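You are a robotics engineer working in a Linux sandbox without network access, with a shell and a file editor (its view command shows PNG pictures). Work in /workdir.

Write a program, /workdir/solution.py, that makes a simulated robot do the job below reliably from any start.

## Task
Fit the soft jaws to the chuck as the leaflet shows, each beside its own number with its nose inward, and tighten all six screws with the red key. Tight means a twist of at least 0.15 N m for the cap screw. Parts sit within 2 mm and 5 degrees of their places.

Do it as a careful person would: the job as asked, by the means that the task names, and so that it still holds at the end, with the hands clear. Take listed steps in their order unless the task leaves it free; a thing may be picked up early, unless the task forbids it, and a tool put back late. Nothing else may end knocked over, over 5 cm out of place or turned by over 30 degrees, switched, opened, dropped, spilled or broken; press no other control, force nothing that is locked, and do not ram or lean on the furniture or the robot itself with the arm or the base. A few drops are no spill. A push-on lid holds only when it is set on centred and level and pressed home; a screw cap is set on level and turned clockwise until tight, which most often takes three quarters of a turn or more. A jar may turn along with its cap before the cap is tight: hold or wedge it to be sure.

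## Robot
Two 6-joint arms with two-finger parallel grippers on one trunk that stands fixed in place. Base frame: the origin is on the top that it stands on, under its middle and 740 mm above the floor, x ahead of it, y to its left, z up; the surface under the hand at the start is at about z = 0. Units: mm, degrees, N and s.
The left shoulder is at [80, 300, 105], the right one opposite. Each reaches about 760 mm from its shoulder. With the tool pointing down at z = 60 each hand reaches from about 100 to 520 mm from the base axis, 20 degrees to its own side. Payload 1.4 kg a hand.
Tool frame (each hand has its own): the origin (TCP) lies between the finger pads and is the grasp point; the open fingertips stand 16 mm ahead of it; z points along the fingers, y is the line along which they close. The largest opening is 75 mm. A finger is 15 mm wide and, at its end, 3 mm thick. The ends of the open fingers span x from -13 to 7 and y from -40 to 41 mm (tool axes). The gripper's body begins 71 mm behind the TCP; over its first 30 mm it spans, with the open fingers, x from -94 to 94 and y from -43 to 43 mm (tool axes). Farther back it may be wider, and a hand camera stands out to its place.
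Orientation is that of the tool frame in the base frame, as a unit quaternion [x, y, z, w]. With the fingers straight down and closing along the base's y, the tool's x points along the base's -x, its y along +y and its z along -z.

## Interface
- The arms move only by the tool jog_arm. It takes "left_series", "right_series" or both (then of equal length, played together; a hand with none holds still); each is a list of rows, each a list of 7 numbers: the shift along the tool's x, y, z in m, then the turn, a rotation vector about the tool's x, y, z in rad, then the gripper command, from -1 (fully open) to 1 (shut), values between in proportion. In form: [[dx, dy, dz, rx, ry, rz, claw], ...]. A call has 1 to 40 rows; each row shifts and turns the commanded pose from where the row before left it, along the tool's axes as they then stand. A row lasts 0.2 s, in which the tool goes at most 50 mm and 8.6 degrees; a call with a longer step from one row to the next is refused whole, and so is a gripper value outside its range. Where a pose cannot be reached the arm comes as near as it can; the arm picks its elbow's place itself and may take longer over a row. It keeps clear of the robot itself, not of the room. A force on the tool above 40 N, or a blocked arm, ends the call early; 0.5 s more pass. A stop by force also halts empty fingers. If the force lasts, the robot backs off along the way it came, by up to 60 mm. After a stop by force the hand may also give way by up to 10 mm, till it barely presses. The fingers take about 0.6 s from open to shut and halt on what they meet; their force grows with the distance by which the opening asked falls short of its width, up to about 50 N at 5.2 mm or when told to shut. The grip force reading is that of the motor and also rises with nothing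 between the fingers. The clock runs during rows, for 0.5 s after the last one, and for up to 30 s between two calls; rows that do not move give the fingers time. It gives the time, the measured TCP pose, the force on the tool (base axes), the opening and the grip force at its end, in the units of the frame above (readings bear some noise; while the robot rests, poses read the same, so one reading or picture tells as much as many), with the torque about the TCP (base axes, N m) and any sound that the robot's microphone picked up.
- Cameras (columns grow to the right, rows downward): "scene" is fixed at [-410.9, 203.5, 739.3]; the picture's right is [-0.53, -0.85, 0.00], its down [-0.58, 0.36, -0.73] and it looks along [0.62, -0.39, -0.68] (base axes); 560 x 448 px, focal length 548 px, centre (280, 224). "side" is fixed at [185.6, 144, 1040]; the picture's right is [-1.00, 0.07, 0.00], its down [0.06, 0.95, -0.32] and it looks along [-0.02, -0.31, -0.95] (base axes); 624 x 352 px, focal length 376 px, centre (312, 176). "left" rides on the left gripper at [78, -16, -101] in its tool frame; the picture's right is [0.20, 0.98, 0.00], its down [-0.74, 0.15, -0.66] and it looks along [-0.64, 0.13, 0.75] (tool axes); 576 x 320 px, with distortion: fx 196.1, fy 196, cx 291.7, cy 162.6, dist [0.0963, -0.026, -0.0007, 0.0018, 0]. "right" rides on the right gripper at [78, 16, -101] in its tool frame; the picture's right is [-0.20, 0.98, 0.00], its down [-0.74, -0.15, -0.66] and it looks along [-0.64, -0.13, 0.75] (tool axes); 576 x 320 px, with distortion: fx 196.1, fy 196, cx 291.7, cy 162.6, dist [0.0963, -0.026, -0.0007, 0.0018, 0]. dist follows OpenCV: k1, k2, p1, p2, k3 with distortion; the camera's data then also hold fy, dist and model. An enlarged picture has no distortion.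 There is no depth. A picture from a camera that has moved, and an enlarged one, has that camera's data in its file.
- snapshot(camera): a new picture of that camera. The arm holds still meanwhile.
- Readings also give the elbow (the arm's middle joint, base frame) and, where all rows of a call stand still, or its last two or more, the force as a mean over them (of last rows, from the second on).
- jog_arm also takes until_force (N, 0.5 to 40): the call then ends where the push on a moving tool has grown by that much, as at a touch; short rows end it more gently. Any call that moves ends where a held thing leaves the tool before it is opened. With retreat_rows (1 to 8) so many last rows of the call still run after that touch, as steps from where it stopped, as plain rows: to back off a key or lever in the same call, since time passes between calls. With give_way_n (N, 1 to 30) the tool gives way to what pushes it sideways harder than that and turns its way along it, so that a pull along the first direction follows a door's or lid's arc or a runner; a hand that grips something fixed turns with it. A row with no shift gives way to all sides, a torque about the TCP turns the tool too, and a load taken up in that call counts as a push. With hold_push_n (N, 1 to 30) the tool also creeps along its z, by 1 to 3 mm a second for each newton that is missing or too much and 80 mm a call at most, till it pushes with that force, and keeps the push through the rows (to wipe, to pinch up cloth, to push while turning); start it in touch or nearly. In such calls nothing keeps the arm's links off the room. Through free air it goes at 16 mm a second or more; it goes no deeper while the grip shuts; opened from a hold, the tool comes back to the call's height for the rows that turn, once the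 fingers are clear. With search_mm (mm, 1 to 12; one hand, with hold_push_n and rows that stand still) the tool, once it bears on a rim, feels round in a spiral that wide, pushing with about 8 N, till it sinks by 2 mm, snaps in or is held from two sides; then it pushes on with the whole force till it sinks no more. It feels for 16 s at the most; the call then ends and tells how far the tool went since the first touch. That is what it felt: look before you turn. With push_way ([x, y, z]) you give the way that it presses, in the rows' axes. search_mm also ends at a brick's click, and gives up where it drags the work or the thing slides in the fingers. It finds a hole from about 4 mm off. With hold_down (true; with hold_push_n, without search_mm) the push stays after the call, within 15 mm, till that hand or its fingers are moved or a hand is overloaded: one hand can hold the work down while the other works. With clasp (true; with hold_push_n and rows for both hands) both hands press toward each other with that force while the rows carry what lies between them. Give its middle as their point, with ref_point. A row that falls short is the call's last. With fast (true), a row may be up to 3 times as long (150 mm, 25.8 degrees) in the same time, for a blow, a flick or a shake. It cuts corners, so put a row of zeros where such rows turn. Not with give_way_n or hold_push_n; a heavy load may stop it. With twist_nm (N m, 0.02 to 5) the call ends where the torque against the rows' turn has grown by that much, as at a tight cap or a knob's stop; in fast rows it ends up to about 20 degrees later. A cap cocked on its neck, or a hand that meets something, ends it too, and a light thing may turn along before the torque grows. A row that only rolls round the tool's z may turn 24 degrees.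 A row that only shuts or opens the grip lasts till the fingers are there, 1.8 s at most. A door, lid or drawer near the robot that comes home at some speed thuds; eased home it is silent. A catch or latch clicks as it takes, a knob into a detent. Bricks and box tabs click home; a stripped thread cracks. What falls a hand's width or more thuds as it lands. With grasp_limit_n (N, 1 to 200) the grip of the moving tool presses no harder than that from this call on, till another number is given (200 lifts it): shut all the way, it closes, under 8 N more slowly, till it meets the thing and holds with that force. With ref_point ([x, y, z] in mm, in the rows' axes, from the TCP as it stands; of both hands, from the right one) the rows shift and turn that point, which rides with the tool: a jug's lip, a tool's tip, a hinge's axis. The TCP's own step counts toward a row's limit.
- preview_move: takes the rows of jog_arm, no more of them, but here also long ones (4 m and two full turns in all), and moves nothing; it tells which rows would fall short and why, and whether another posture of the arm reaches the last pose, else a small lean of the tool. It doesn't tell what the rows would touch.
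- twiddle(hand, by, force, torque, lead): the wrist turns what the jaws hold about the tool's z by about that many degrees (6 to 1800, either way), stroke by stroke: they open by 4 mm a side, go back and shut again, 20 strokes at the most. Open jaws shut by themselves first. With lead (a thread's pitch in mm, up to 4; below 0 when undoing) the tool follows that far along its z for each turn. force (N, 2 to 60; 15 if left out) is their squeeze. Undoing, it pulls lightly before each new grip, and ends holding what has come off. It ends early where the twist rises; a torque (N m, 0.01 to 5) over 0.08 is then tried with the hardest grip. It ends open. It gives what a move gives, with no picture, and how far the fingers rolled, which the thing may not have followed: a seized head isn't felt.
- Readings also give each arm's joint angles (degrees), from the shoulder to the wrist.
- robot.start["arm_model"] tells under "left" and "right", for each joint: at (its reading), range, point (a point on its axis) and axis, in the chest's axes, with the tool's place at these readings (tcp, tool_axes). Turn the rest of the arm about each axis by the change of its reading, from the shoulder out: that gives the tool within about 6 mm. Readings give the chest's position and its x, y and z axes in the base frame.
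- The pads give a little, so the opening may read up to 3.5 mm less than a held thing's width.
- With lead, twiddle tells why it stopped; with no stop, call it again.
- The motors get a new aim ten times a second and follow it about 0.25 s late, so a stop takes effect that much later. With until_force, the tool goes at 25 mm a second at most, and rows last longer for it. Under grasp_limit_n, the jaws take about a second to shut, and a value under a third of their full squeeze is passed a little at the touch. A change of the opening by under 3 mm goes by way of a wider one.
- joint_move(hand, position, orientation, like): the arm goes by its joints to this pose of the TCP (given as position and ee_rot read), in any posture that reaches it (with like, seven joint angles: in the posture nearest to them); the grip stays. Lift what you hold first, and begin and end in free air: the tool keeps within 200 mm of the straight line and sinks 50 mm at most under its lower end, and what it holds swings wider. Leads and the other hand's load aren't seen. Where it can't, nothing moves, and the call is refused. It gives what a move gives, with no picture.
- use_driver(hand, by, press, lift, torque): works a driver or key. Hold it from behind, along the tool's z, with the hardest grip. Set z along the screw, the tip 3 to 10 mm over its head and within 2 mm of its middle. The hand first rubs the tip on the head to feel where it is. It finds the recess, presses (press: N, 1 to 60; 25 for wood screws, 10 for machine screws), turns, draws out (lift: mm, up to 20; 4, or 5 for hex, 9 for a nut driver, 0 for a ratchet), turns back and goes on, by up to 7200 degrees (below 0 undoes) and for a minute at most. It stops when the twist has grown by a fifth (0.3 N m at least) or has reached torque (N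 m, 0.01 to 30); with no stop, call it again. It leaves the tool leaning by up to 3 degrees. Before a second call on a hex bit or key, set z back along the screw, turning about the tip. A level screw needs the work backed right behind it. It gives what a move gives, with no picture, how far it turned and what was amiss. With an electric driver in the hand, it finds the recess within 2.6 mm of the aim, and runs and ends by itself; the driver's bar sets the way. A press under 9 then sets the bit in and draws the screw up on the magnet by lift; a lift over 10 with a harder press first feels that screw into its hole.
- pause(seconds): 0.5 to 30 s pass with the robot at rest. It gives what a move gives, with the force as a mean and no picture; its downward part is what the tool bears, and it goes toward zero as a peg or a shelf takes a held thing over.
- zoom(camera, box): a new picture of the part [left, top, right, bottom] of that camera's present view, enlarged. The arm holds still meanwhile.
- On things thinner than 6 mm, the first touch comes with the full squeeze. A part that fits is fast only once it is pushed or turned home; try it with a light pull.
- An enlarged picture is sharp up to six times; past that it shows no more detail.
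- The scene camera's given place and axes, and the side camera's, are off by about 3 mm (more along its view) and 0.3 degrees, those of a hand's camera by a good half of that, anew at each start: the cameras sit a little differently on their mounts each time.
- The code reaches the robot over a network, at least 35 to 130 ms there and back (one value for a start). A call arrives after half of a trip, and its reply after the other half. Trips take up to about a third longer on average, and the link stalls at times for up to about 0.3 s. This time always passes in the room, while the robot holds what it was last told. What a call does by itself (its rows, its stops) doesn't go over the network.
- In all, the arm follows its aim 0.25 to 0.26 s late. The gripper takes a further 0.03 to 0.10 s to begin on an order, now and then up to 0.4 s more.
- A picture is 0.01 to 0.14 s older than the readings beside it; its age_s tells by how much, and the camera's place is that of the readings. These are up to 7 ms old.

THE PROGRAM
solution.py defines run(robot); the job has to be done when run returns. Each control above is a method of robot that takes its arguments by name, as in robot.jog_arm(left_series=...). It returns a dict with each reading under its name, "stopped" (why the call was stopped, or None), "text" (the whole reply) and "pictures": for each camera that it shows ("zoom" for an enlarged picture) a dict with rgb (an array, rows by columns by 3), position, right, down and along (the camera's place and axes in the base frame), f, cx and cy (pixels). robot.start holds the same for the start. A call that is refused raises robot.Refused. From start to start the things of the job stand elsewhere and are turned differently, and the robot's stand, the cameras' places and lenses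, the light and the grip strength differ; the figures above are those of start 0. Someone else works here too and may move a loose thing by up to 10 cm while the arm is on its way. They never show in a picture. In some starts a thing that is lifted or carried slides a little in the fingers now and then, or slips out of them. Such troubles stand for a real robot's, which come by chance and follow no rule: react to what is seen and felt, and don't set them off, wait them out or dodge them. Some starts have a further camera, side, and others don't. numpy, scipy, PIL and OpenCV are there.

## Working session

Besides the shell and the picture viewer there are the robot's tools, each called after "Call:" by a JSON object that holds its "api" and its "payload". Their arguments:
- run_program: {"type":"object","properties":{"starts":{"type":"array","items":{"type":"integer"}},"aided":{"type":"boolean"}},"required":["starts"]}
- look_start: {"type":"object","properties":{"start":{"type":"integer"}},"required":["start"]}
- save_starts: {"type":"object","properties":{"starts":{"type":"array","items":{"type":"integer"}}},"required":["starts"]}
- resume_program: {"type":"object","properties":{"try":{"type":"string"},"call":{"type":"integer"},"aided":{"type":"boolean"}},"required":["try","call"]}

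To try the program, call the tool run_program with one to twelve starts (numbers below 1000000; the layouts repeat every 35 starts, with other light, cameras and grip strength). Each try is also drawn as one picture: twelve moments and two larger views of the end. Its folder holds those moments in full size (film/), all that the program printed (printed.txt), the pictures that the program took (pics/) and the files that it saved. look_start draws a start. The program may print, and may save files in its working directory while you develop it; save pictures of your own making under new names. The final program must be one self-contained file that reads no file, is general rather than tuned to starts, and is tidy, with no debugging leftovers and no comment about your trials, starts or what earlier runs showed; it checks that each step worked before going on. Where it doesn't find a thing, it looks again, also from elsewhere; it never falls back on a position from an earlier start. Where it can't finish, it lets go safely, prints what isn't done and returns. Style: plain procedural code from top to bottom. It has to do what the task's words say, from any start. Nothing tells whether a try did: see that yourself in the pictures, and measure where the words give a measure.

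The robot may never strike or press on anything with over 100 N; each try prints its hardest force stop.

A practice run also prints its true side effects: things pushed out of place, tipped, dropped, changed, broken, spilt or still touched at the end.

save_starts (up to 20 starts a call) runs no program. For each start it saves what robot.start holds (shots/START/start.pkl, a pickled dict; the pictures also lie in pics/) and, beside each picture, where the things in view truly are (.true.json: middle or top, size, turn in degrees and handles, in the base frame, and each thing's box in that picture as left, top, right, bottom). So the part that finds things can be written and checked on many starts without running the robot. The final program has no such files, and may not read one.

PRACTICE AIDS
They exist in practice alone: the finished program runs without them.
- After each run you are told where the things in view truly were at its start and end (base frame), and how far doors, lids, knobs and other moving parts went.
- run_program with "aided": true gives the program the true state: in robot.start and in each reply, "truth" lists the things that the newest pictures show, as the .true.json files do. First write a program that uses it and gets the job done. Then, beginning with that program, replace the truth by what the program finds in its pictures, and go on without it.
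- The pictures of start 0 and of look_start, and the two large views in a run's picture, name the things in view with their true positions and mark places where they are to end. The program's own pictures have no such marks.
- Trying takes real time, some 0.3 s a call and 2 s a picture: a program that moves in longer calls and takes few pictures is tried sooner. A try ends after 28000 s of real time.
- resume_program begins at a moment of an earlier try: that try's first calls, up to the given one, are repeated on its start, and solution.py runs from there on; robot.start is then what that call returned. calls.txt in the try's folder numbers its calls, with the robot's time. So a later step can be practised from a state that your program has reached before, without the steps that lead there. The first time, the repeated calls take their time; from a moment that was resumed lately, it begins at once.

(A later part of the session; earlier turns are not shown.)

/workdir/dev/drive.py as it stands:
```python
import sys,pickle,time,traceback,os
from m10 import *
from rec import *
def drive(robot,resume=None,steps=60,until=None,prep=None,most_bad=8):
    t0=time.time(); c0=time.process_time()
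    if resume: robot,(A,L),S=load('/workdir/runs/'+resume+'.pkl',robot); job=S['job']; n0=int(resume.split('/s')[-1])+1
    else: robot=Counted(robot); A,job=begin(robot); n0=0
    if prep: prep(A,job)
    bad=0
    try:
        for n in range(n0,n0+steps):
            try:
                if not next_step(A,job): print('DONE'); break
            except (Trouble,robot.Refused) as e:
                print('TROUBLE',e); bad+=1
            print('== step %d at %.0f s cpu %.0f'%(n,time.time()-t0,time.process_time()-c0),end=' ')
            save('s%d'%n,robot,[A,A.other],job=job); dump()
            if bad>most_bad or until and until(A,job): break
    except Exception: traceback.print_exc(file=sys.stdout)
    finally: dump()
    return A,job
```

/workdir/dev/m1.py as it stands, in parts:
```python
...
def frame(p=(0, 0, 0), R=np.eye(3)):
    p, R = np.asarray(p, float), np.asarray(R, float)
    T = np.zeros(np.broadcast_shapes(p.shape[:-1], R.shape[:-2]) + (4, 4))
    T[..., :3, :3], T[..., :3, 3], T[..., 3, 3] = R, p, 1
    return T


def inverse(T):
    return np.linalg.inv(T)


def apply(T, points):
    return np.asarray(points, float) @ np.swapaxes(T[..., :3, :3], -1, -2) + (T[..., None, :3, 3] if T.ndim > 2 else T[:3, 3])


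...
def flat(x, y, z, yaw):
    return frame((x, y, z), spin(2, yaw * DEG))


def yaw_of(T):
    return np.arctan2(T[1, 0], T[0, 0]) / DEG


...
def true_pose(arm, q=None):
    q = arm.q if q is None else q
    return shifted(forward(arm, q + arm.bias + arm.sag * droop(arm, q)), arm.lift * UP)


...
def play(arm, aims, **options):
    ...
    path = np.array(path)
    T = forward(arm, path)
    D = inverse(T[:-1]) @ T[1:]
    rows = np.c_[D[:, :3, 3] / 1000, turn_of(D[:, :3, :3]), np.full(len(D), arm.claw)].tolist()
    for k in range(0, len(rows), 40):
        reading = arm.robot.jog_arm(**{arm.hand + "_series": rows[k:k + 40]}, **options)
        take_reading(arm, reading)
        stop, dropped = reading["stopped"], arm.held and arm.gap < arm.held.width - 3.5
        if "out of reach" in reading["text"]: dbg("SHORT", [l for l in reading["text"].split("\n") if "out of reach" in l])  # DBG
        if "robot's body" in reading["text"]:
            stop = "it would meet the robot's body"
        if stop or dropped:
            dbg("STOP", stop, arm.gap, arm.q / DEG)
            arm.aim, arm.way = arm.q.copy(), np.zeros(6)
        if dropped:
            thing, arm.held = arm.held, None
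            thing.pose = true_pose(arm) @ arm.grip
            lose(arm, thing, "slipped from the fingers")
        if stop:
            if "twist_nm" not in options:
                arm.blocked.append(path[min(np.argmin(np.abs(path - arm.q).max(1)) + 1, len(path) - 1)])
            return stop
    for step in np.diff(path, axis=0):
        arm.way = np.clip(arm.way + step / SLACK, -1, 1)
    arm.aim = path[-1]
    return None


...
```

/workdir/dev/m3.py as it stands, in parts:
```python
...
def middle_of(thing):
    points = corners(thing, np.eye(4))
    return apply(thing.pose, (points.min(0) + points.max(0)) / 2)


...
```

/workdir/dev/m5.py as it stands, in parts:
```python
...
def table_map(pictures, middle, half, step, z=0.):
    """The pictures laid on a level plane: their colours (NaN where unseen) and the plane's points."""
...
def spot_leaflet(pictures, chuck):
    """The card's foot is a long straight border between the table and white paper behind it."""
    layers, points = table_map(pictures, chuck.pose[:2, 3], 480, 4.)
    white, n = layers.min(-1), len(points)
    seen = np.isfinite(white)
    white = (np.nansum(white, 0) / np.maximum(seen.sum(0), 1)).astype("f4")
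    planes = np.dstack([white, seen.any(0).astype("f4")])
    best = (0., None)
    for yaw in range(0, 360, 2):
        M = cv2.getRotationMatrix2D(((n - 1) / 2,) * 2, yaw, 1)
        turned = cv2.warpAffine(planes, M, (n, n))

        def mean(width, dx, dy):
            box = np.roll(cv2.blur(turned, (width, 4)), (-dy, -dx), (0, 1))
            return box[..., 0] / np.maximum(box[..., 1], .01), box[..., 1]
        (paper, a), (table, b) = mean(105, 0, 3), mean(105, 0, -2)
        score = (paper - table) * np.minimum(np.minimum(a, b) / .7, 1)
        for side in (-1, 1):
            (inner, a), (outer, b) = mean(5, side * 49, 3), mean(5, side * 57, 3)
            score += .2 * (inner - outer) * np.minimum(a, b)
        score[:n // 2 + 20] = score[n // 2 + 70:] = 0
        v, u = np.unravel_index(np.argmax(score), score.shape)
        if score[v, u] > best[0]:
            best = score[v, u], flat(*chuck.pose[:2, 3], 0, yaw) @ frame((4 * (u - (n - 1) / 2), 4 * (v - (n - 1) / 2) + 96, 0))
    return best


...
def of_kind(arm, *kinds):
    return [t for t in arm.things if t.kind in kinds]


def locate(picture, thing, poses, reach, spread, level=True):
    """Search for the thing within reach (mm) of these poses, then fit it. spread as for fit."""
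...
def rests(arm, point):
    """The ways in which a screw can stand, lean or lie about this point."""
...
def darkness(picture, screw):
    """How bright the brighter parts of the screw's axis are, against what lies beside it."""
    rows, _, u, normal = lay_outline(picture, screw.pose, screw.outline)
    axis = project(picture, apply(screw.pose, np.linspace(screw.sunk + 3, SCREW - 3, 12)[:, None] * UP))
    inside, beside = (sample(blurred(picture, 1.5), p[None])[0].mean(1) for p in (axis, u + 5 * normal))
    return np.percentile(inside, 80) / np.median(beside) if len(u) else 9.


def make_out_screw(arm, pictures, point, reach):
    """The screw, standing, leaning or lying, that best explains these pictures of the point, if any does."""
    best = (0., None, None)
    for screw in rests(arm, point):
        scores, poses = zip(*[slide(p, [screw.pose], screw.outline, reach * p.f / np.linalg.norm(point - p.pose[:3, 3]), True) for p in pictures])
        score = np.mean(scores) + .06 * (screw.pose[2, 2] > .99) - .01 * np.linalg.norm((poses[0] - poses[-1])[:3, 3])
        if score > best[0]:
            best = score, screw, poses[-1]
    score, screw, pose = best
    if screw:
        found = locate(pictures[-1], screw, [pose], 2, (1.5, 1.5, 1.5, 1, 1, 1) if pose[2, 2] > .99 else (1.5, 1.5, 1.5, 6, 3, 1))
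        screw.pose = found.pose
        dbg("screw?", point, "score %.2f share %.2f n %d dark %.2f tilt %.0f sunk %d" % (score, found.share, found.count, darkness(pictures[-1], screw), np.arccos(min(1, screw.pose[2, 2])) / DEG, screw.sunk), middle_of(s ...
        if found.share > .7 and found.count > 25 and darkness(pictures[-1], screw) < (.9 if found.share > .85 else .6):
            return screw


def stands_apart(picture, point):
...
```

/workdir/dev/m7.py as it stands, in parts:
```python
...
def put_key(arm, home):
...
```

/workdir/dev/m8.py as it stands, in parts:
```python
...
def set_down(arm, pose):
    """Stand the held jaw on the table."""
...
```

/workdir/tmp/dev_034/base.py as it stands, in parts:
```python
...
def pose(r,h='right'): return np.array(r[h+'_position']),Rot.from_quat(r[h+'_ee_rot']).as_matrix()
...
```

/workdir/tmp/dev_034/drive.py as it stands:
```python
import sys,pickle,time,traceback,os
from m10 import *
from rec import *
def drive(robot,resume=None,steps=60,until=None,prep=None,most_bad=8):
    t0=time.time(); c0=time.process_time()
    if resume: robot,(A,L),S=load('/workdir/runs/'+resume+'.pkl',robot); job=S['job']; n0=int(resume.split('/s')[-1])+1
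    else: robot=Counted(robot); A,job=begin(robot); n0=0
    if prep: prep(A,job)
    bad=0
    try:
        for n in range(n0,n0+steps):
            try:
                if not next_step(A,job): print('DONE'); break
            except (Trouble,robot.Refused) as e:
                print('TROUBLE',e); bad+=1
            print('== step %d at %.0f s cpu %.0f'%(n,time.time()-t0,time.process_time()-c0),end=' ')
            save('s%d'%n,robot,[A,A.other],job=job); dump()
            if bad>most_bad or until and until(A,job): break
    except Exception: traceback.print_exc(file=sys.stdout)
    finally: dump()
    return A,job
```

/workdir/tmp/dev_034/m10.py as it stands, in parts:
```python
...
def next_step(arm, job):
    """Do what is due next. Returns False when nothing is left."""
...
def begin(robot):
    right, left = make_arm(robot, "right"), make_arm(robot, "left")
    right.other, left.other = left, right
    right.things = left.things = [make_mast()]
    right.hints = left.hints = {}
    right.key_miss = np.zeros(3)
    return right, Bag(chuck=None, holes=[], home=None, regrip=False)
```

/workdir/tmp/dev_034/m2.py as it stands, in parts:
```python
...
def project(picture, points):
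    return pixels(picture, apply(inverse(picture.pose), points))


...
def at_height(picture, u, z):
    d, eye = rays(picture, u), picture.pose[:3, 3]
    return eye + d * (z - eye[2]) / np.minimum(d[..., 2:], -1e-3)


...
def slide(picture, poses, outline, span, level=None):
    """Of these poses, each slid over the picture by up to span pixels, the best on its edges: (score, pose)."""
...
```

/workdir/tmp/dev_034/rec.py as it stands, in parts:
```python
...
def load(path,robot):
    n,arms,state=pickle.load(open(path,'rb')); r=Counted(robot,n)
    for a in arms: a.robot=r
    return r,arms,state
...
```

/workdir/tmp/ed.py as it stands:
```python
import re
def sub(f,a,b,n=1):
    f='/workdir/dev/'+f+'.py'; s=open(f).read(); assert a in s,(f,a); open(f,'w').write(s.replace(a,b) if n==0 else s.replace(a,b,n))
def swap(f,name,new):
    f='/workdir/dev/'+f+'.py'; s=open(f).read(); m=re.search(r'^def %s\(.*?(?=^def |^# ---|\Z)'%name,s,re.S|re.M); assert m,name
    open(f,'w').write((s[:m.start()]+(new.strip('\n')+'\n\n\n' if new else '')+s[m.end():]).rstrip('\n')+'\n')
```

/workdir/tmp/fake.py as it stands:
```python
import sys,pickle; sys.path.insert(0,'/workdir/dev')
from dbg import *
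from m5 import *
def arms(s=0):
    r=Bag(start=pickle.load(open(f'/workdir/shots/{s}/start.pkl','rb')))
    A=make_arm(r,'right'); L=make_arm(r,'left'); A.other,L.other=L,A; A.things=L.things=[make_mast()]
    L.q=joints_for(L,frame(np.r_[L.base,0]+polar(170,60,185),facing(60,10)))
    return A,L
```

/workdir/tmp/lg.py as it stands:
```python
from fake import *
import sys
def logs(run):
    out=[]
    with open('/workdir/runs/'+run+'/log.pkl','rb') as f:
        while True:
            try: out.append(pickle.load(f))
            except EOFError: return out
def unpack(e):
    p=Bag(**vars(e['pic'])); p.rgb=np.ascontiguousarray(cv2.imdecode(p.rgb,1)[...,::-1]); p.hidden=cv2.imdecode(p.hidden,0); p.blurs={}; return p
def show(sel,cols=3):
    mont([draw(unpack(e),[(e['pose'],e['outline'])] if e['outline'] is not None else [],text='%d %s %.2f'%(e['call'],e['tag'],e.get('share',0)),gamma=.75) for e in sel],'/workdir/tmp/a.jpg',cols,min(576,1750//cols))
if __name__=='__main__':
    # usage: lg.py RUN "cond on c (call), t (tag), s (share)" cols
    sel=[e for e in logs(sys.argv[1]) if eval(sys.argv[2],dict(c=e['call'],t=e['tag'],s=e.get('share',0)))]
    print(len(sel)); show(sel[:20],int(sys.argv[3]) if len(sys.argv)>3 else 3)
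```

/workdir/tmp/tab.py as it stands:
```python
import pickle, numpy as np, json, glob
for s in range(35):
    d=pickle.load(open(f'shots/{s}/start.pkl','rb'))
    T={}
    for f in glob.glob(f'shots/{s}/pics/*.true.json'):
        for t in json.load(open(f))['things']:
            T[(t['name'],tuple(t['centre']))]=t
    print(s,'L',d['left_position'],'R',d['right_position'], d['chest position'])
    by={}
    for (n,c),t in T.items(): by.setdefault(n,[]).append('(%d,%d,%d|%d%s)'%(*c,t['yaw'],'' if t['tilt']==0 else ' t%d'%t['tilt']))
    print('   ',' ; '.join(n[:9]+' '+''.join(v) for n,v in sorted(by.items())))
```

View /workdir/tmp/a.jpg

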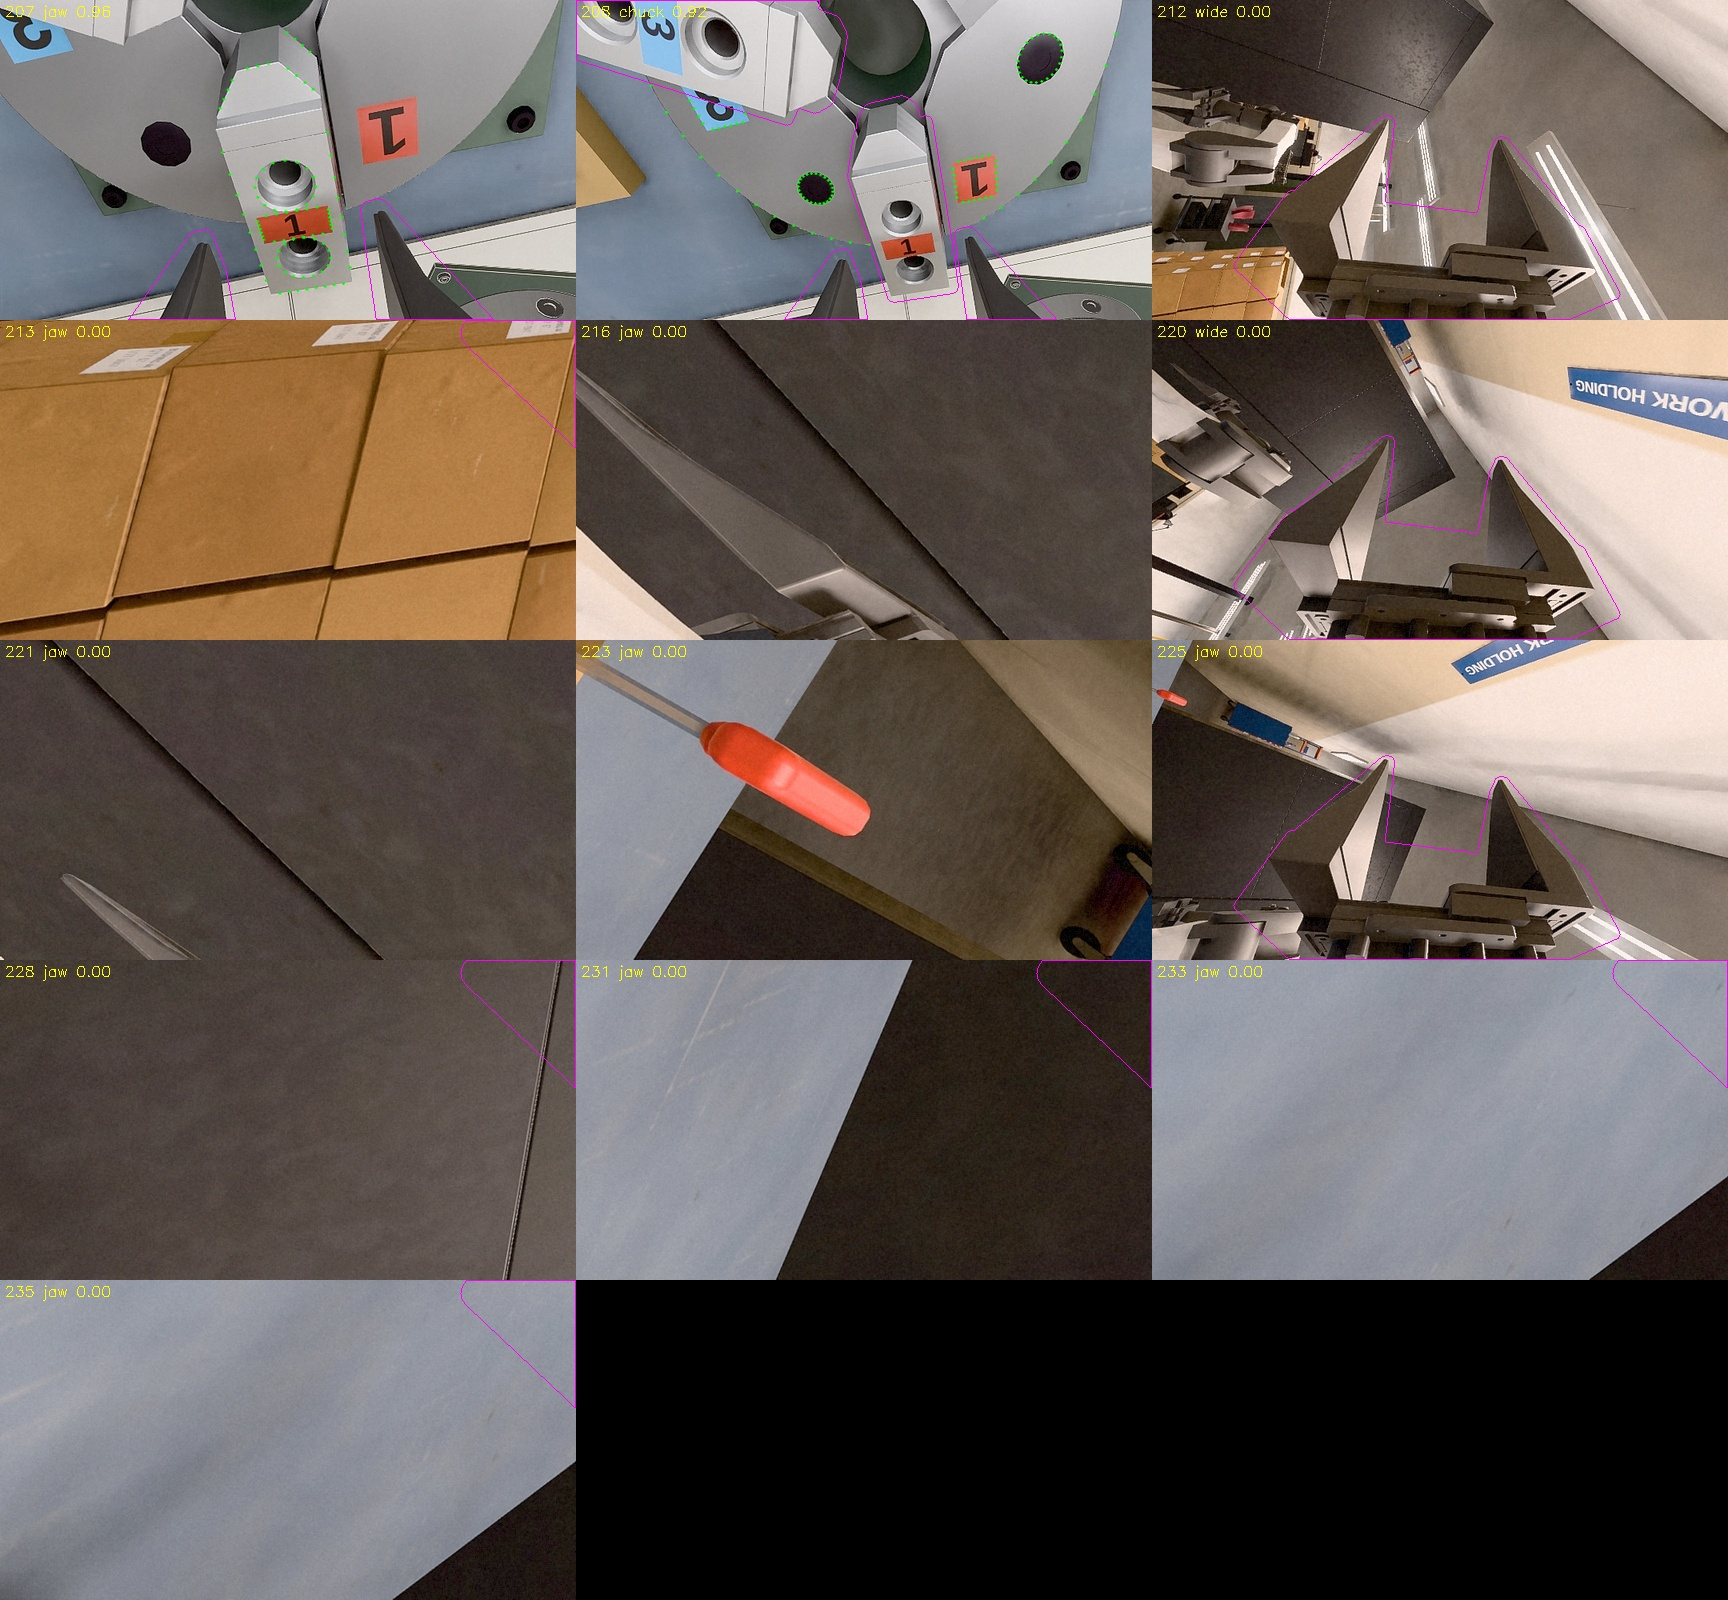

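```bash
cd /workdir/tmp; cat > e3.py <<'EOF'
from ed import *
sub('m1','''        if "robot's body" in reading["text"]:
            stop = "it would meet the robot's body"
''','''        if "out of reach" in reading["text"]:
            stop = "out of reach"
''')
sub('m1','''            if "twist_nm" not in options:''','''            if not options or stop == "out of reach":''')
EOF
python e3.py; cat >> ../dev/m10.py <<'EOF'


def lay_aside(arm, job):
    """Put down what the hand still holds, where it can lie safely."""
    thing = arm.held
    if thing.kind == "key":
        return put_key(arm, job.home)
    set_down(arm, thing.origin)


def run(robot):
    arm, job = begin(robot)
    failures = 0
    for _ in range(90):
        try:
            if not next_step(arm, job):
                break
            failures = 0
        except (Trouble, robot.Refused) as trouble:
            print("Trying again:", trouble)
            failures += 1
            if failures > 9:
                break
EOF
cd /workdir; cat > solution.py <<'EOF'
import sys; sys.path.insert(0,'/workdir/dev')
from drive import *
def run(robot): drive(robot,most_bad=10)
EOF
cat runs/030_start62/printed.txt | sed -n '/CHECKPOINT s3/,$p' | cut -c1-160 | grep -v "^lookout" | head -70
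```

```text
CHECKPOINT s3 call 291
jaw merits [1] [1.88] [2.]
jaw hover 0.9 103 [-0.21  0.31 -1.    0.02 -0.04  0.04]
grasp jaw 25.9 49.7
in hand 0.84 74 [-1.1  -0.41 -0.05  0.34  0.53  0.26] [0.19 0.2  0.17 0.38 0.15 0.2 ] gap 25.9
in hand 0.85 75 [ 0.04  0.02 -0.02  0.03 -0.08 -0.03] [0.19 0.2  0.17 0.39 0.16 0.2 ] gap 25.9
chuck 1.0 114 [-0.24 -0.21  0.4   0.23 -0.16  0.06]
   down [-0.33 -0.01 -0.63 -0.35 -0.13 -0.11]
   rubbed [-0.43  0.07 -0.58 -0.03 -0.1   0.17]
seated 0.85 1.0 [-0.56  0.24 -0.15 -0.19  0.02 -0.24]
== step 4 at 357 s cpu 56
CHECKPOINT s4 call 312
screw? [ 423.7  -324.39   20.  ] score 0.62 share 0.30 n 17 dark 1.21 tilt 1 sunk 0 [ 427.24 -332.66   23.71]
screw? [ 544.45 -256.     20.  ] score 0.57 share 0.32 n 18 dark 0.79 tilt 83 sunk 0 [ 566.86 -264.59    5.71]
screw? [ 434.38 -460.09   20.  ] score 0.94 share 0.93 n 54 dark 0.24 tilt 0 sunk 0 [ 439.83 -477.65   16.36]
screw? [ 436.92 -351.9    20.  ] score 0.93 share 0.96 n 54 dark 0.25 tilt 0 sunk 0 [ 442.77 -365.44   16.3 ]
screw? [ 671.6  -218.49   20.  ] score 0.66 share 0.31 n 18 dark 0.43 tilt 83 sunk 0 [ 658.88 -201.55    5.33]
screw? [ 613.61 -163.69   20.  ] score 0.65 share 0.27 n 15 dark 0.97 tilt 82 sunk 0 [ 585.3  -166.22    5.68]
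screw? [ 548.59 -257.69   20.  ] score 0.60 share 0.28 n 16 dark 1.03 tilt 38 sunk 0 [ 547.62 -242.98   17.14]
screw? [ 302.43 -202.46   20.  ] score 0.54 share 0.21 n 11 dark 1.15 tilt 0 sunk 0 [ 301.   -210.64   17.88]
screw? [420.64 -79.66  20.  ] score 0.62 share 0.31 n 15 dark 1.14 tilt 1 sunk 0 [425.01 -80.33  23.51]
screw? [611.04 -76.    20.  ] score 0.56 share 0.41 n 22 dark 0.56 tilt 82 sunk 0 [626.76 -83.39   6.1 ]
screw? [ 477.22 -134.62   20.  ] score 0.65 share 0.43 n 25 dark 0.78 tilt 85 sunk 0 [ 492.35 -143.68   12.14]
screw? [525.31 -67.55  20.  ] score 0.63 share 0.37 n 20 dark 0.58 tilt 1 sunk 0 [533.65 -69.39  17.41]
screw? [509.5  -59.13  20.  ] score 0.61 share 0.32 n 20 dark 0.90 tilt 84 sunk 0 [512.8  -47.53   5.24]
screw? [513.15  14.24  20.  ] score 0.52 share 0.33 n 20 dark 0.57 tilt 84 sunk 0 [502.85  17.3    5.26]
screw? [646.53 -11.95  20.  ] score 0.68 share 0.34 n 19 dark 0.77 tilt 84 sunk 0 [661.03  -9.03   5.6 ]
screw? [500.02 -45.92  20.  ] score 0.64 share 0.35 n 22 dark 0.89 tilt 84 sunk 0 [512.78 -47.37   5.19]
screw? [465.4   13.06  20.  ] score 0.45 share 0.17 n 9 dark 1.00 tilt 1 sunk 0 [479.82   8.36  18.08]
screw? [602.43  -2.7   20.  ] score 0.59 share 0.30 n 17 dark 0.92 tilt 84 sunk 0 [614.11  -4.57   5.14]
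screw? [478.51  12.43  20.  ] score 0.46 share 0.14 n 8 dark 0.37 tilt 84 sunk 0 [490.62  16.77   5.53]
screw? [471.59   5.6   20.  ] score 0.49 share 0.15 n 9 dark 0.95 tilt 85 sunk 0 [481.93   3.98   5.69]
screw? [629.19 -28.05  20.  ] score 0.64 share 0.36 n 20 dark 0.98 tilt 84 sunk 0 [636.75 -25.74   6.03]
screw? [ 532.62 -245.77   20.  ] score 0.69 share 0.37 n 22 dark 0.05 tilt 84 sunk 0 [ 546.16 -254.5    10.84]
screw? [ 428.32 -329.98   20.  ] score 0.65 share 0.31 n 15 dark 0.38 tilt 0 sunk 0 [ 427.84 -328.91   17.3 ]
screw? [ 544.95 -256.08   20.  ] score 0.76 share 0.42 n 25 dark 0.04 tilt 84 sunk 0 [ 544.15 -250.91    4.92]
screw? [ 536.81 -273.93   20.  ] score 0.76 share 0.53 n 32 dark 0.08 tilt 86 sunk 0 [ 554.04 -275.44    4.64]
screw? [ 557.54 -271.87   20.  ] score 0.81 share 0.52 n 31 dark 0.07 tilt 86 sunk 0 [ 554.29 -275.6     4.34]
screw? [ 309.74 -213.15   20.  ] score 0.53 share 0.28 n 13 dark 0.40 tilt 1 sunk 0 [ 305.61 -210.78   17.68]
screw? [ 305.13 -210.51   20.  ] score 0.50 share 0.37 n 17 dark 0.41 tilt 0 sunk 0 [ 305.61 -210.78   17.31]
screw? [ 566.12 -317.2    20.  ] score 0.44 share 0.26 n 15 dark 1.02 tilt 83 sunk 0 [ 550.96 -303.94   25.31]
screw? [ 531.43 -352.63   20.  ] score 0.40 share 0.28 n 10 dark 1.00 tilt 0 sunk 14 [ 528.55 -349.81   23.5 ]
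screw? [ 424.91 -327.13   20.  ] score 0.53 share 0.26 n 16 dark 0.92 tilt 84 sunk 0 [ 431.14 -321.97   11.91]
screw? [ 542.96 -206.66   20.  ] score 0.63 share 0.45 n 13 dark 1.00 tilt 84 sunk 0 [ 548.98 -202.25   11.46]
screw? [ 533.52 -248.3    20.  ] score 0.57 share 0.35 n 21 dark 0.39 tilt 83 sunk 0 [ 545.28 -255.3    11.69]
screw? [ 542.43 -255.85   20.  ] score 0.73 share 0.28 n 17 dark 0.50 tilt 85 sunk 0 [ 557.11 -262.51    5.15]
screw? [ 554.56 -268.88   20.  ] score 0.73 share 0.47 n 27 dark 0.21 tilt 85 sunk 0 [ 553.08 -272.41    4.99]
screw? [ 438.03 -355.01   20.  ] score 0.93 share 0.93 n 50 dark 0.20 tilt 1 sunk 0 [ 442.9  -364.65   16.51]
screw? [ 533.29 -271.58   20.  ] score 0.75 share 0.50 n 29 dark 0.24 tilt 86 sunk 0 [ 553.31 -272.37    4.89]
screw? [ 437.58 -463.19   20.  ] score 0.93 share 0.95 n 53 dark 0.21 tilt 0 sunk 0 [ 440.97 -477.7    16.6 ]
screw? [ 708.24 -166.04   20.  ] score 0.59 share 0.36 n 18 dark 0.47 tilt 83 sunk 0 [ 732.59 -165.48    5.26]
screw? [ 697.11 -213.69   20.  ] score 0.55 share 0.29 n 16 dark 0.83 tilt 83 sunk 0 [ 712.44 -218.      5.78]
screw? [ 695.84 -135.34   20.  ] score 0.48 share 0.33 n 18 dark 1.01 tilt 86 sunk 0 [ 706.46 -137.93    5.31]
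screw? [ 620.52 -178.75   20.  ] score 0.61 share 0.23 n 14 dark 0.97 tilt 84 sunk 0 [ 642.08 -177.7     5.12]
screw? [ 298.31 -200.81   20.  ] score 0.59 share 0.24 n 12 dark 1.04 tilt 0 sunk 0 [ 303.63 -207.76   17.44]
screw? [416.41 -77.9   20.  ] score 0.54 share 0.30 n 18 dark 0.85 tilt 85 sunk 0 [408.78 -75.86   5.49]
screw? [630.86 -76.11  20.  ] score 0.68 share 0.46 n 26 dark 0.53 tilt 83 sunk 0 [607.12 -76.61   5.83]
screw? [512.3  -57.54  20.  ] score 0.62 share 0.32 n 20 dark 0.67 tilt 85 sunk 0 [519.63 -53.32   5.16]
screw? [486.93   7.07  20.  ] score 0.50 share 0.25 n 14 dark 0.98 tilt 0 sunk 0 [501.46   7.76  17.54]
screw? [569.99 120.61  20.  ] score 0.48 share 0.26 n 16 dark 0.73 tilt 84 sunk 0 [576.3  134.35   5.55]
screw? [419.26 -82.16  20.  ] score 0.52 share 0.33 n 17 dark 0.95 tilt 0 sunk 0 [409.21 -82.97  17.21]
screw? [ 431.65 -454.78   20.  ] score 0.87 share 0.87 n 52 dark 0.22 tilt 0 sunk 0 [ 439.75 -475.86   16.58]
screw? [ 555.33 -265.32   20.  ] score 0.65 share 0.29 n 18 dark 0.53 tilt 86 sunk 0 [ 567.64 -281.98    5.39]
screw? [ 421.62 -323.29   20.  ] score 0.56 share 0.26 n 15 dark 1.06 tilt 0 sunk 0 [ 430.72 -339.32   17.46]
screw? [ 434.42 -348.07   20.  ] score 0.94 share 0.62 n 36 dark 0.32 tilt 2 sunk 0 [ 438.7  -357.62   22.27]
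screw? [ 301.81 -205.36   20.  ] score 0.53 share 0.44 n 7 dark 0.30 tilt 84 sunk 0 [ 297.62 -198.59    5.45]
screw? [ 304.43 -202.15   20.  ] score 0.52 share 0.29 n 5 dark 1.00 tilt 84 sunk 0 [ 300.88 -197.87    5.46]
screw? [627.56 -69.14  20.  ] score 0.57 share 0.41 n 22 dark 0.75 tilt 87 sunk 0 [653.87 -74.02   4.83]
screw? [ 299.67 -199.17   20.  ] score 0.65 share 0.73 n 11 dark 0.90 tilt 85 sunk 0 [ 299.73 -197.95    5.25]
screw? [ 633.25 -334.44   20.  ] score 0.64 share 0.52 n 26 dark 0.60 tilt 88 sunk 0 [ 650.71 -345.64    4.2 ]
```

```bash
cd /workdir/tmp; python lg.py 030_start62 "t=='screw' and 312<c<400 and s>.33" 4; python tab.py 2>/dev/null | sed -n '55,56p' | cut -c1-900 || true; cd ..; python tmp/tab.py | sed -n '55,56p' | cut -c1-900
```

```text
36
27 L [397.9, 296.5, 112.2] R [178.3, -534.7, 121.7] [0.0, -0.0, 105.0]
    cap screw (434,-373,18|12)(547,-284,5|-107 t83)(430,-486,18|115)(541,-262,5|-158 t83)(590,-357,24|45)(648,-359,18|-97) ; chuck lea (618,-69,133|-45) ; g clamp (304,417,13|-60) ; soft jaw (165,-8,15|93)(301,149,15|46)(294,-63,15|-35)
```

View /workdir/tmp/a.jpg

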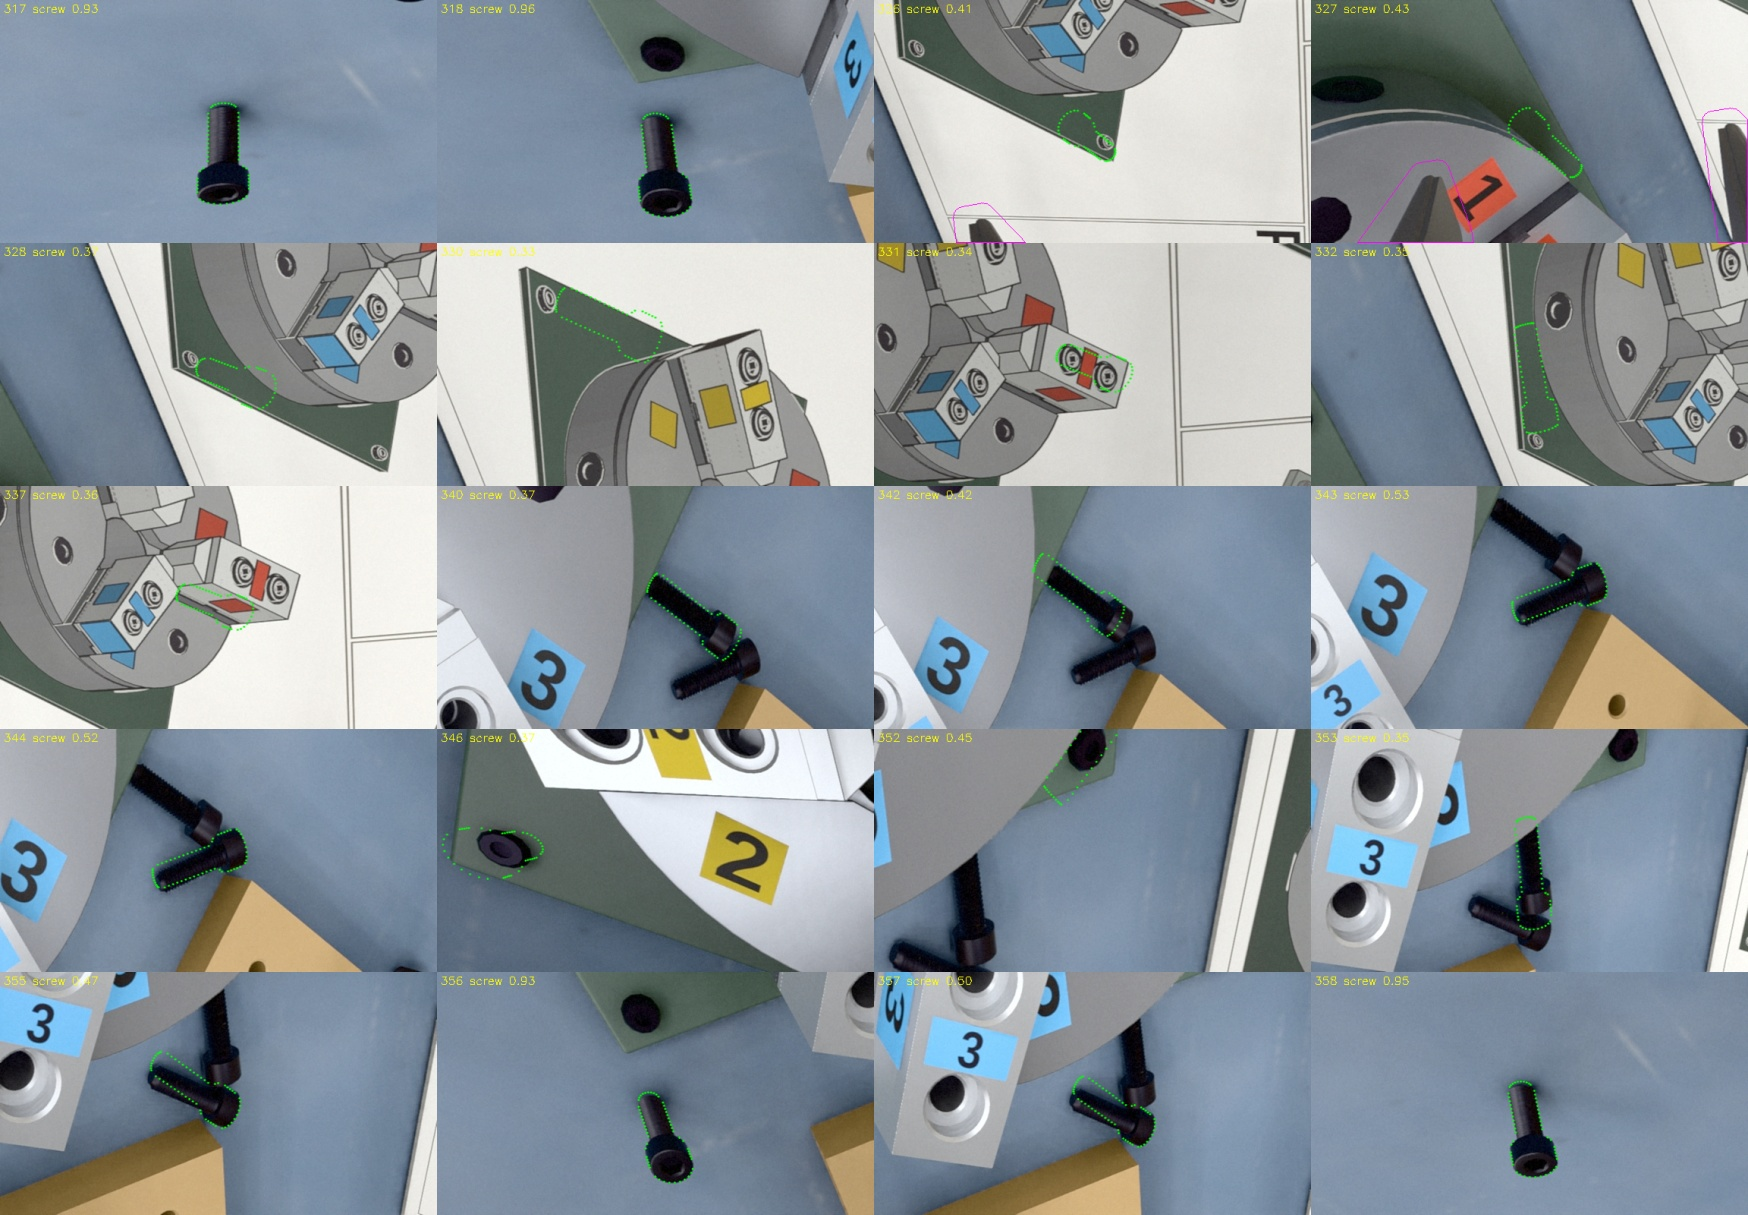

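```bash
cd /workdir; grep -h "leaflet" runs/030_start*/printed.txt runs/029*/printed.txt | cut -c1-100; python tmp/tab.py | grep -o "chuck lea ([^)]*)" | sed -n '1p;2p;12p;28p'; cd tmp; python - <<'EOF'
from lg import *
L=[e for e in logs('030_start62') if e['tag']=='wide'][:6]
ps=[unpack(e) for e in L]
n,arms_,st=pickle.load(open('/workdir/runs/030_start62/s0.pkl','rb')); A=arms_[0]
for p in ps: p.pose=true_pose(A,p.q)@A.mount
ch=st['job'].chuck
layers,points=table_map(ps,ch.pose[:2,3],480,4.)
im=np.nan_to_num(np.nanmean(layers,0))[...,::-1].astype('u1'); im=cv2.resize(im,None,fx=3,fy=3)
lf=of_kind(A,'leaflet')[0]
for x,y in ((-218,-96),(218,-96),(218,96),(-218,96)):
    p=apply(lf.pose,(x,y,0)); cv2.circle(im,tuple(((p[:2]-ch.pose[:2,3]+480)*.75).astype(int).tolist()),4,(0,0,255),-1)
cv2.imwrite('a.jpg',im)
EOF
```

```text
leaflet [438.28  96.78] -54.00000000000002
leaflet [435.72 100.21] -54.00000000000002
leaflet [527.68 199.55] -41.99999999999999
leaflet [518.8  210.14] -41.99999999999999
leaflet [436.59  59.56] -41.99999999999999
leaflet [431.69  63.64] -41.99999999999999
leaflet [ 915.77 -301.27] -170.0
leaflet [ 915.51 -288.94] -167.99999999999997
leaflet [527.53 200.23] -41.99999999999999
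leaflet [522.04 207.3 ] -41.99999999999999
leaflet [436.16  59.37] -41.99999999999999
leaflet [431.12  63.92] -41.99999999999999
chuck lea (458,91,133|-54)
chuck lea (512,200,133|-40)
chuck lea (431,55,133|-41)
chuck lea (618,-69,133|-45)<stdin>:8: RuntimeWarning: Mean of empty slice
```

View /workdir/tmp/a.jpg

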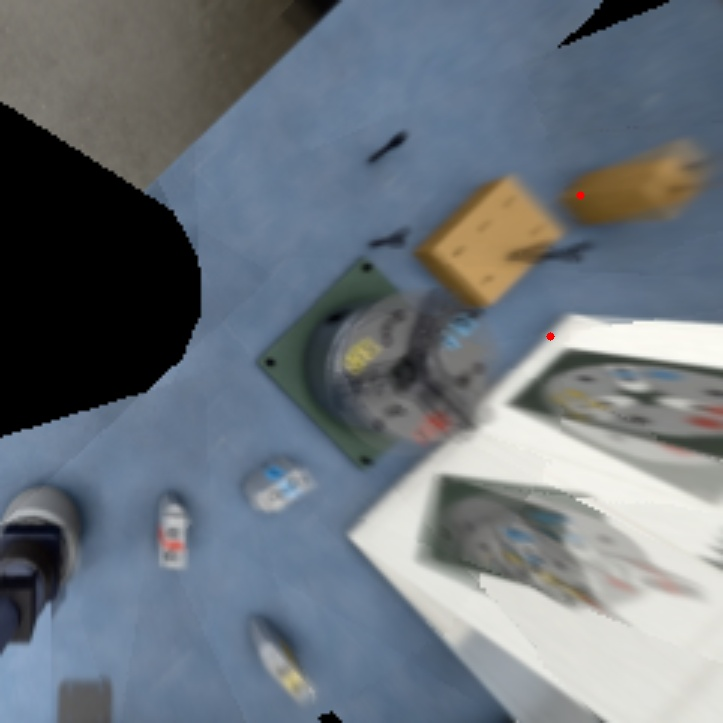

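```bash
cd /workdir; python tmp/tab.py | grep -o "chuck lea ([^)]*)" | cut -c10- | tr '\n' ' '; cd tmp; python - <<'EOF'
from lg import *
for r in ['030_start35','030_start36','030_start46','030_start62']:
    n,arms_,st=pickle.load(open('/workdir/runs/%s/s0.pkl'%r,'rb')); A=arms_[0]; ch=st['job'].chuck; lf=of_kind(A,'leaflet')[0]
    print(ch.pose[:3,3],yaw_of(ch.pose),(inverse(lf.pose)@ch.pose)[:3,3],yaw_of(lf.pose),[(t.kind,t.pose[:2,3].round(),round(yaw_of(t.pose))) for t in of_kind(A,'key','block')])
print((inverse(flat(618,-69,0,-45))@ch.pose)[:3,3])
EOF
ls /workdir/runs/*/pics | grep -c zoom; grep -h "^leaflet\|^calibrated" /workdir/runs/0[01]*/printed.txt | cut -c1-200 | head
```

```text
 (458,91,133|-54)  (512,200,133|-40)  (571,9,133|-32)  (646,-69,133|-52)  (500,80,133|-30)  (557,-5,133|-32)  (466,88,133|-37)  (552,65,133|-53)  (691,-40,133|-52)  (518,62,133|-46)  (643,2,133|-55)  (431,55,133|-41)  (535,-39,133|-52)  (603,11,133|-39)  (593,49,133|-48)  (605,18,133|-45)  (603,44,133|-60)  (597,-40,133|-52)  (612,23,133|-38)  (524,-9,133|-47)  (572,-31,133|-43)  (532,-371,133|-81)  (628,6,133|-36)  (577,4,133|-48)  (613,37,133|-39)  (427,73,133|-49)  (519,123,133|-50)  (618,-69,133|-45)  (588,-50,133|-51)  (598,55,133|-61)  (472,124,133|-50)  (554,83,133|-37)  (512,91,133|-37)  (507,83,133|-46)  (671,-33,133|-44) [ 260.03 -141.15   55.5 ] 45.071624333658534 [  92.  -284.    55.5] -54.00000000000002 [('key', array([ 557., -363.]), -45)]
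[ 356.09 -143.93   55.5 ] 45.250647004703794 [ 116.  -372.    55.5] -41.99999999999999 [('key', array([ 651., -363.]), -45), ('block', array([ 508., -306.]), 136)]
[ 247.91 -104.6    55.5 ] 45.886624142612334 [ -24.  -248.    55.5] -41.99999999999999 [('key', array([ 542., -320.]), -42), ('block', array([ 400., -262.]), 136)]
[ 428.14 -208.51   55.5 ] 45.72535927501705 [ 460.  -180.    55.5] -167.99999999999997 [('key', array([ 725., -426.]), -44), ('block', array([ 579., -364.]), 136)]
[ -35.6 -232.9   55.5]
4156
leaflet [657.62  12.19] -36.000000000000014
calibrated 0.762844794924469 [ 0.    0.17 -0.95 -4.13 -1.23 -1.83] [-0.    0.02  0.1  -0.1   0.16  0.  ] [-1.24  1.01  0.76  0.   -0.13 -0.05] [ 441.36 -213.3    55.74] 45.03778849618022
leaflet [655.64   6.78] -36.000000000000014
leaflet [412.19  58.51] -46.00000000000001
calibrated 1.2955683569283376 [-0.   -0.1  -0.51  1.66 -1.75 -0.05] [-0.    0.1   0.06 -0.02 -0.09  0.  ] [ 3.23  1.48  1.14 -0.15 -0.05 -0.24] [ 272.38 -141.79   61.1 ] 45.729547847591896
leaflet [404.47  69.85] -44.00000000000002
leaflet [558.48  -3.29] -32.00000000000001
calibrated 0.9610254885463184 [-0.   -0.31  0.35  1.91 -1.47  3.41] [ 0.    0.05 -0.02  0.08 -0.17  0.  ] [ 1.87  0.08 -1.89 -0.04 -0.09 -0.16] [ 376.2  -245.42   58.37] 45.16948482700942
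leaflet [556.37   5.18] -32.00000000000001
```

```bash
cd /workdir/tmp; cat > e4.py <<'EOF'
from ed import *
sub('m5','''    """The card's foot is a long straight border between the table and white paper behind it."""''','''    """The card stands behind the chuck and faces the robot. Its foot is a long straight border between the table and white paper."""''')
sub('m5','''    for yaw in range(0, 360, 2):
        M =''','''    for yaw in np.arctan2(-chuck.pose[0, 3], chuck.pose[1, 3]) / DEG * -1 + np.arange(-90, 91, 2):
        M =''')
sub('m5','''        score[:n // 2 + 20] = score[n // 2 + 70:] = 0
''','''        score[:n // 2 + 20] = score[n // 2 + 90:] = score[:, :n // 2 - 75] = score[:, n // 2 + 75:] = 0
''')
sub('m5','np.arctan2(-chuck.pose[0, 3], chuck.pose[1, 3]) / DEG * -1 + np.arange(-90, 91, 2)','np.arctan2(*chuck.pose[1::-1, 3]) / DEG + np.arange(-160, 21, 2)')
swap('m5','make_out_screw','''def make_out_screw(arm, pictures, point, reach):
    """The screw, standing, leaning or lying, that best explains these pictures of the point, if any does."""
    guesses, best = [], (.7, None)
    for screw in rests(arm, point):
        scores, poses = zip(*[slide(p, [screw.pose], screw.outline, reach * p.f / np.linalg.norm(point - p.pose[:3, 3]), True) for p in pictures])
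        screw.pose = poses[-1]
        guesses.append((np.mean(scores) + .06 * (screw.pose[2, 2] > .99) - .01 * np.linalg.norm((poses[0] - poses[-1])[:3, 3]), screw))
    for score, screw in sorted(guesses, key=lambda guess: -guess[0])[:2]:
        if score > .55 and best[0] < .85:
            upright, middle = screw.pose[2, 2] > .99, middle_of(screw)
            poses = [flat(*middle, yaw) @ frame(-middle) @ screw.pose for yaw in ([0] if upright else range(-9, 10, 3))]
            found = locate(pictures[-1], screw, poses, 3, (1.5, 1.5, 1.5, 1, 1, 1) if upright else (1.5, 1.5, 1.5, 6, 4, 1))
            screw.pose = found.pose
            dbg("screw?", point, "score %.2f share %.2f n %d dark %.2f tilt %.0f sunk %d" % (score, found.share, found.count, darkness(pictures[-1], screw), np.arccos(min(1, screw.pose[2, 2])) / DEG, screw.sunk), middle_of(screw))
            if found.share > best[0] and found.count > 25 and darkness(pictures[-1], screw) < (.9 if found.share > .85 else .6):
                best = found.share, screw
    return best[1]''')
EOF
python e4.py; cat > tl.py <<'EOF'
from lg import *
for r in ['030_start35','030_start36','030_start46','030_start62']:
    ps=[unpack(e) for e in [e for e in logs(r) if e['tag']=='wide'][:6]]
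    n,arms_,st=pickle.load(open('/workdir/runs/%s/s0.pkl'%r,'rb')); A=arms_[0]; ch=st['job'].chuck
    for p in ps: p.pose=true_pose(A,p.q)@A.mount
    s,T=spot_leaflet(ps,ch); print(r,s,T[:2,3],yaw_of(T))
for e in logs('030_start62'):
    if e['tag']=='screw' and 335<e['call']<400:
        p=unpack(e); pt=apply(e['prior'],17.5*UP)
        if np.linalg.norm(pt[:2]-(550,-270))<30: print(e['call'],make_out_screw(A,[p],at_height(p,project(p,pt),20),14) is not None)
EOF
python tl.py | cut -c1-150
```

```text
030_start35 106.04047 [437.79  98.69] -54.49385250162819
030_start36 140.98209 [518.85 210.11] -42.008796151145766
030_start46 104.208496 [431.38  64.6 ] -40.87566004223825
030_start62 132.89484 [634.33 -59.24] -45.96710053561294
screw? [ 541.11 -252.79   20.  ] score 0.73 share 0.38 n 23 dark 0.04 tilt 86 sunk 0 [ 544.5  -251.38    4.04]
screw? [ 541.11 -252.79   20.  ] score 0.72 share 0.57 n 34 dark 0.04 tilt 87 sunk 0 [ 543.73 -250.35    4.08]
340 False
screw? [ 535.1 -247.5   20. ] score 0.73 share 0.62 n 37 dark 0.03 tilt 91 sunk 0 [ 546.4  -254.52    8.72]
screw? [ 535.1 -247.5   20. ] score 0.73 share 0.53 n 32 dark 0.04 tilt 85 sunk 0 [ 544.13 -251.01    4.78]
342 False
screw? [ 544.37 -272.39   20.  ] score 0.81 share 0.78 n 47 dark 0.10 tilt 88 sunk 0 [ 555.21 -276.67    3.31]
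screw? [ 544.37 -272.39   20.  ] score 0.78 share 0.80 n 48 dark 0.10 tilt 88 sunk 0 [ 555.23 -276.68    3.29]
343 True
screw? [ 547.59 -272.12   20.  ] score 0.81 share 0.78 n 47 dark 0.09 tilt 88 sunk 0 [ 555.14 -276.58    3.44]
screw? [ 547.59 -272.12   20.  ] score 0.79 share 0.78 n 47 dark 0.09 tilt 88 sunk 0 [ 555.13 -276.58    3.45]
344 True
screw? [ 538.42 -252.8    20.  ] score 0.67 share 0.42 n 25 dark 0.41 tilt 83 sunk 0 [ 554.36 -259.93    6.15]
screw? [ 538.42 -252.8    20.  ] score 0.64 share 0.40 n 24 dark 0.56 tilt 82 sunk 0 [ 552.94 -259.74    5.65]
353 False
screw? [ 544.41 -259.26   20.  ] score 0.70 share 0.33 n 20 dark 0.45 tilt 83 sunk 0 [ 557.2  -261.97    5.4 ]
screw? [ 544.41 -259.26   20.  ] score 0.67 share 0.31 n 17 dark 0.45 tilt 0 sunk 0 [ 538.74 -272.02   16.99]
354 False
screw? [ 540.55 -270.63   20.  ] score 0.72 share 0.86 n 50 dark 0.20 tilt 87 sunk 0 [ 554.37 -274.46    4.25]
355 True
screw? [ 541.06 -270.46   20.  ] score 0.77 share 0.90 n 52 dark 0.20 tilt 87 sunk 0 [ 554.41 -274.51    4.14]
357 True
screw? [ 549.84 -271.68   20.  ] score 0.65 share 0.34 n 22 dark 0.63 tilt 86 sunk 0 [ 566.42 -284.34    5.34]
screw? [ 549.84 -271.68   20.  ] score 0.60 share 0.44 n 27 dark 0.55 tilt 85 sunk 0 [ 565.23 -284.92    5.23]
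375 False
screw? [ 545.88 -282.76   20.  ] score 0.81 share 0.97 n 56 dark 0.33 tilt 86 sunk 0 [ 555.38 -277.42    4.02]
386 True
screw? [ 537.81 -261.03   20.  ] score 0.77 share 0.56 n 35 dark 0.04 tilt 85 sunk 0 [ 547.59 -255.88    5.25]
screw? [ 537.81 -261.03   20.  ] score 0.75 share 0.48 n 31 dark 0.08 tilt 87 sunk 0 [ 548.2  -256.29    4.26]
388 False
screw? [ 544.58 -283.36   20.  ] score 0.76 share 0.97 n 56 dark 0.32 tilt 86 sunk 0 [ 555.45 -277.33    4.01]
389 True
screw? [ 543.87 -251.96   20.  ] score 0.77 share 0.48 n 27 dark 0.10 tilt 2 sunk 0 [ 546.23 -252.66   17.47]
screw? [ 543.87 -251.96   20.  ] score 0.71 share 0.45 n 26 dark 0.30 tilt 84 sunk 0 [ 555.87 -261.32    5.79]
398 False
screw? [ 545.66 -267.02   20.  ] score 0.81 share 0.68 n 41 dark 0.10 tilt 87 sunk 0 [ 555.47 -276.17    4.39]
screw? [ 545.66 -267.02   20.  ] score 0.78 share 0.33 n 18 dark 0.09 tilt 1 sunk 0 [ 546.12 -252.15   17.75]
399 False
```

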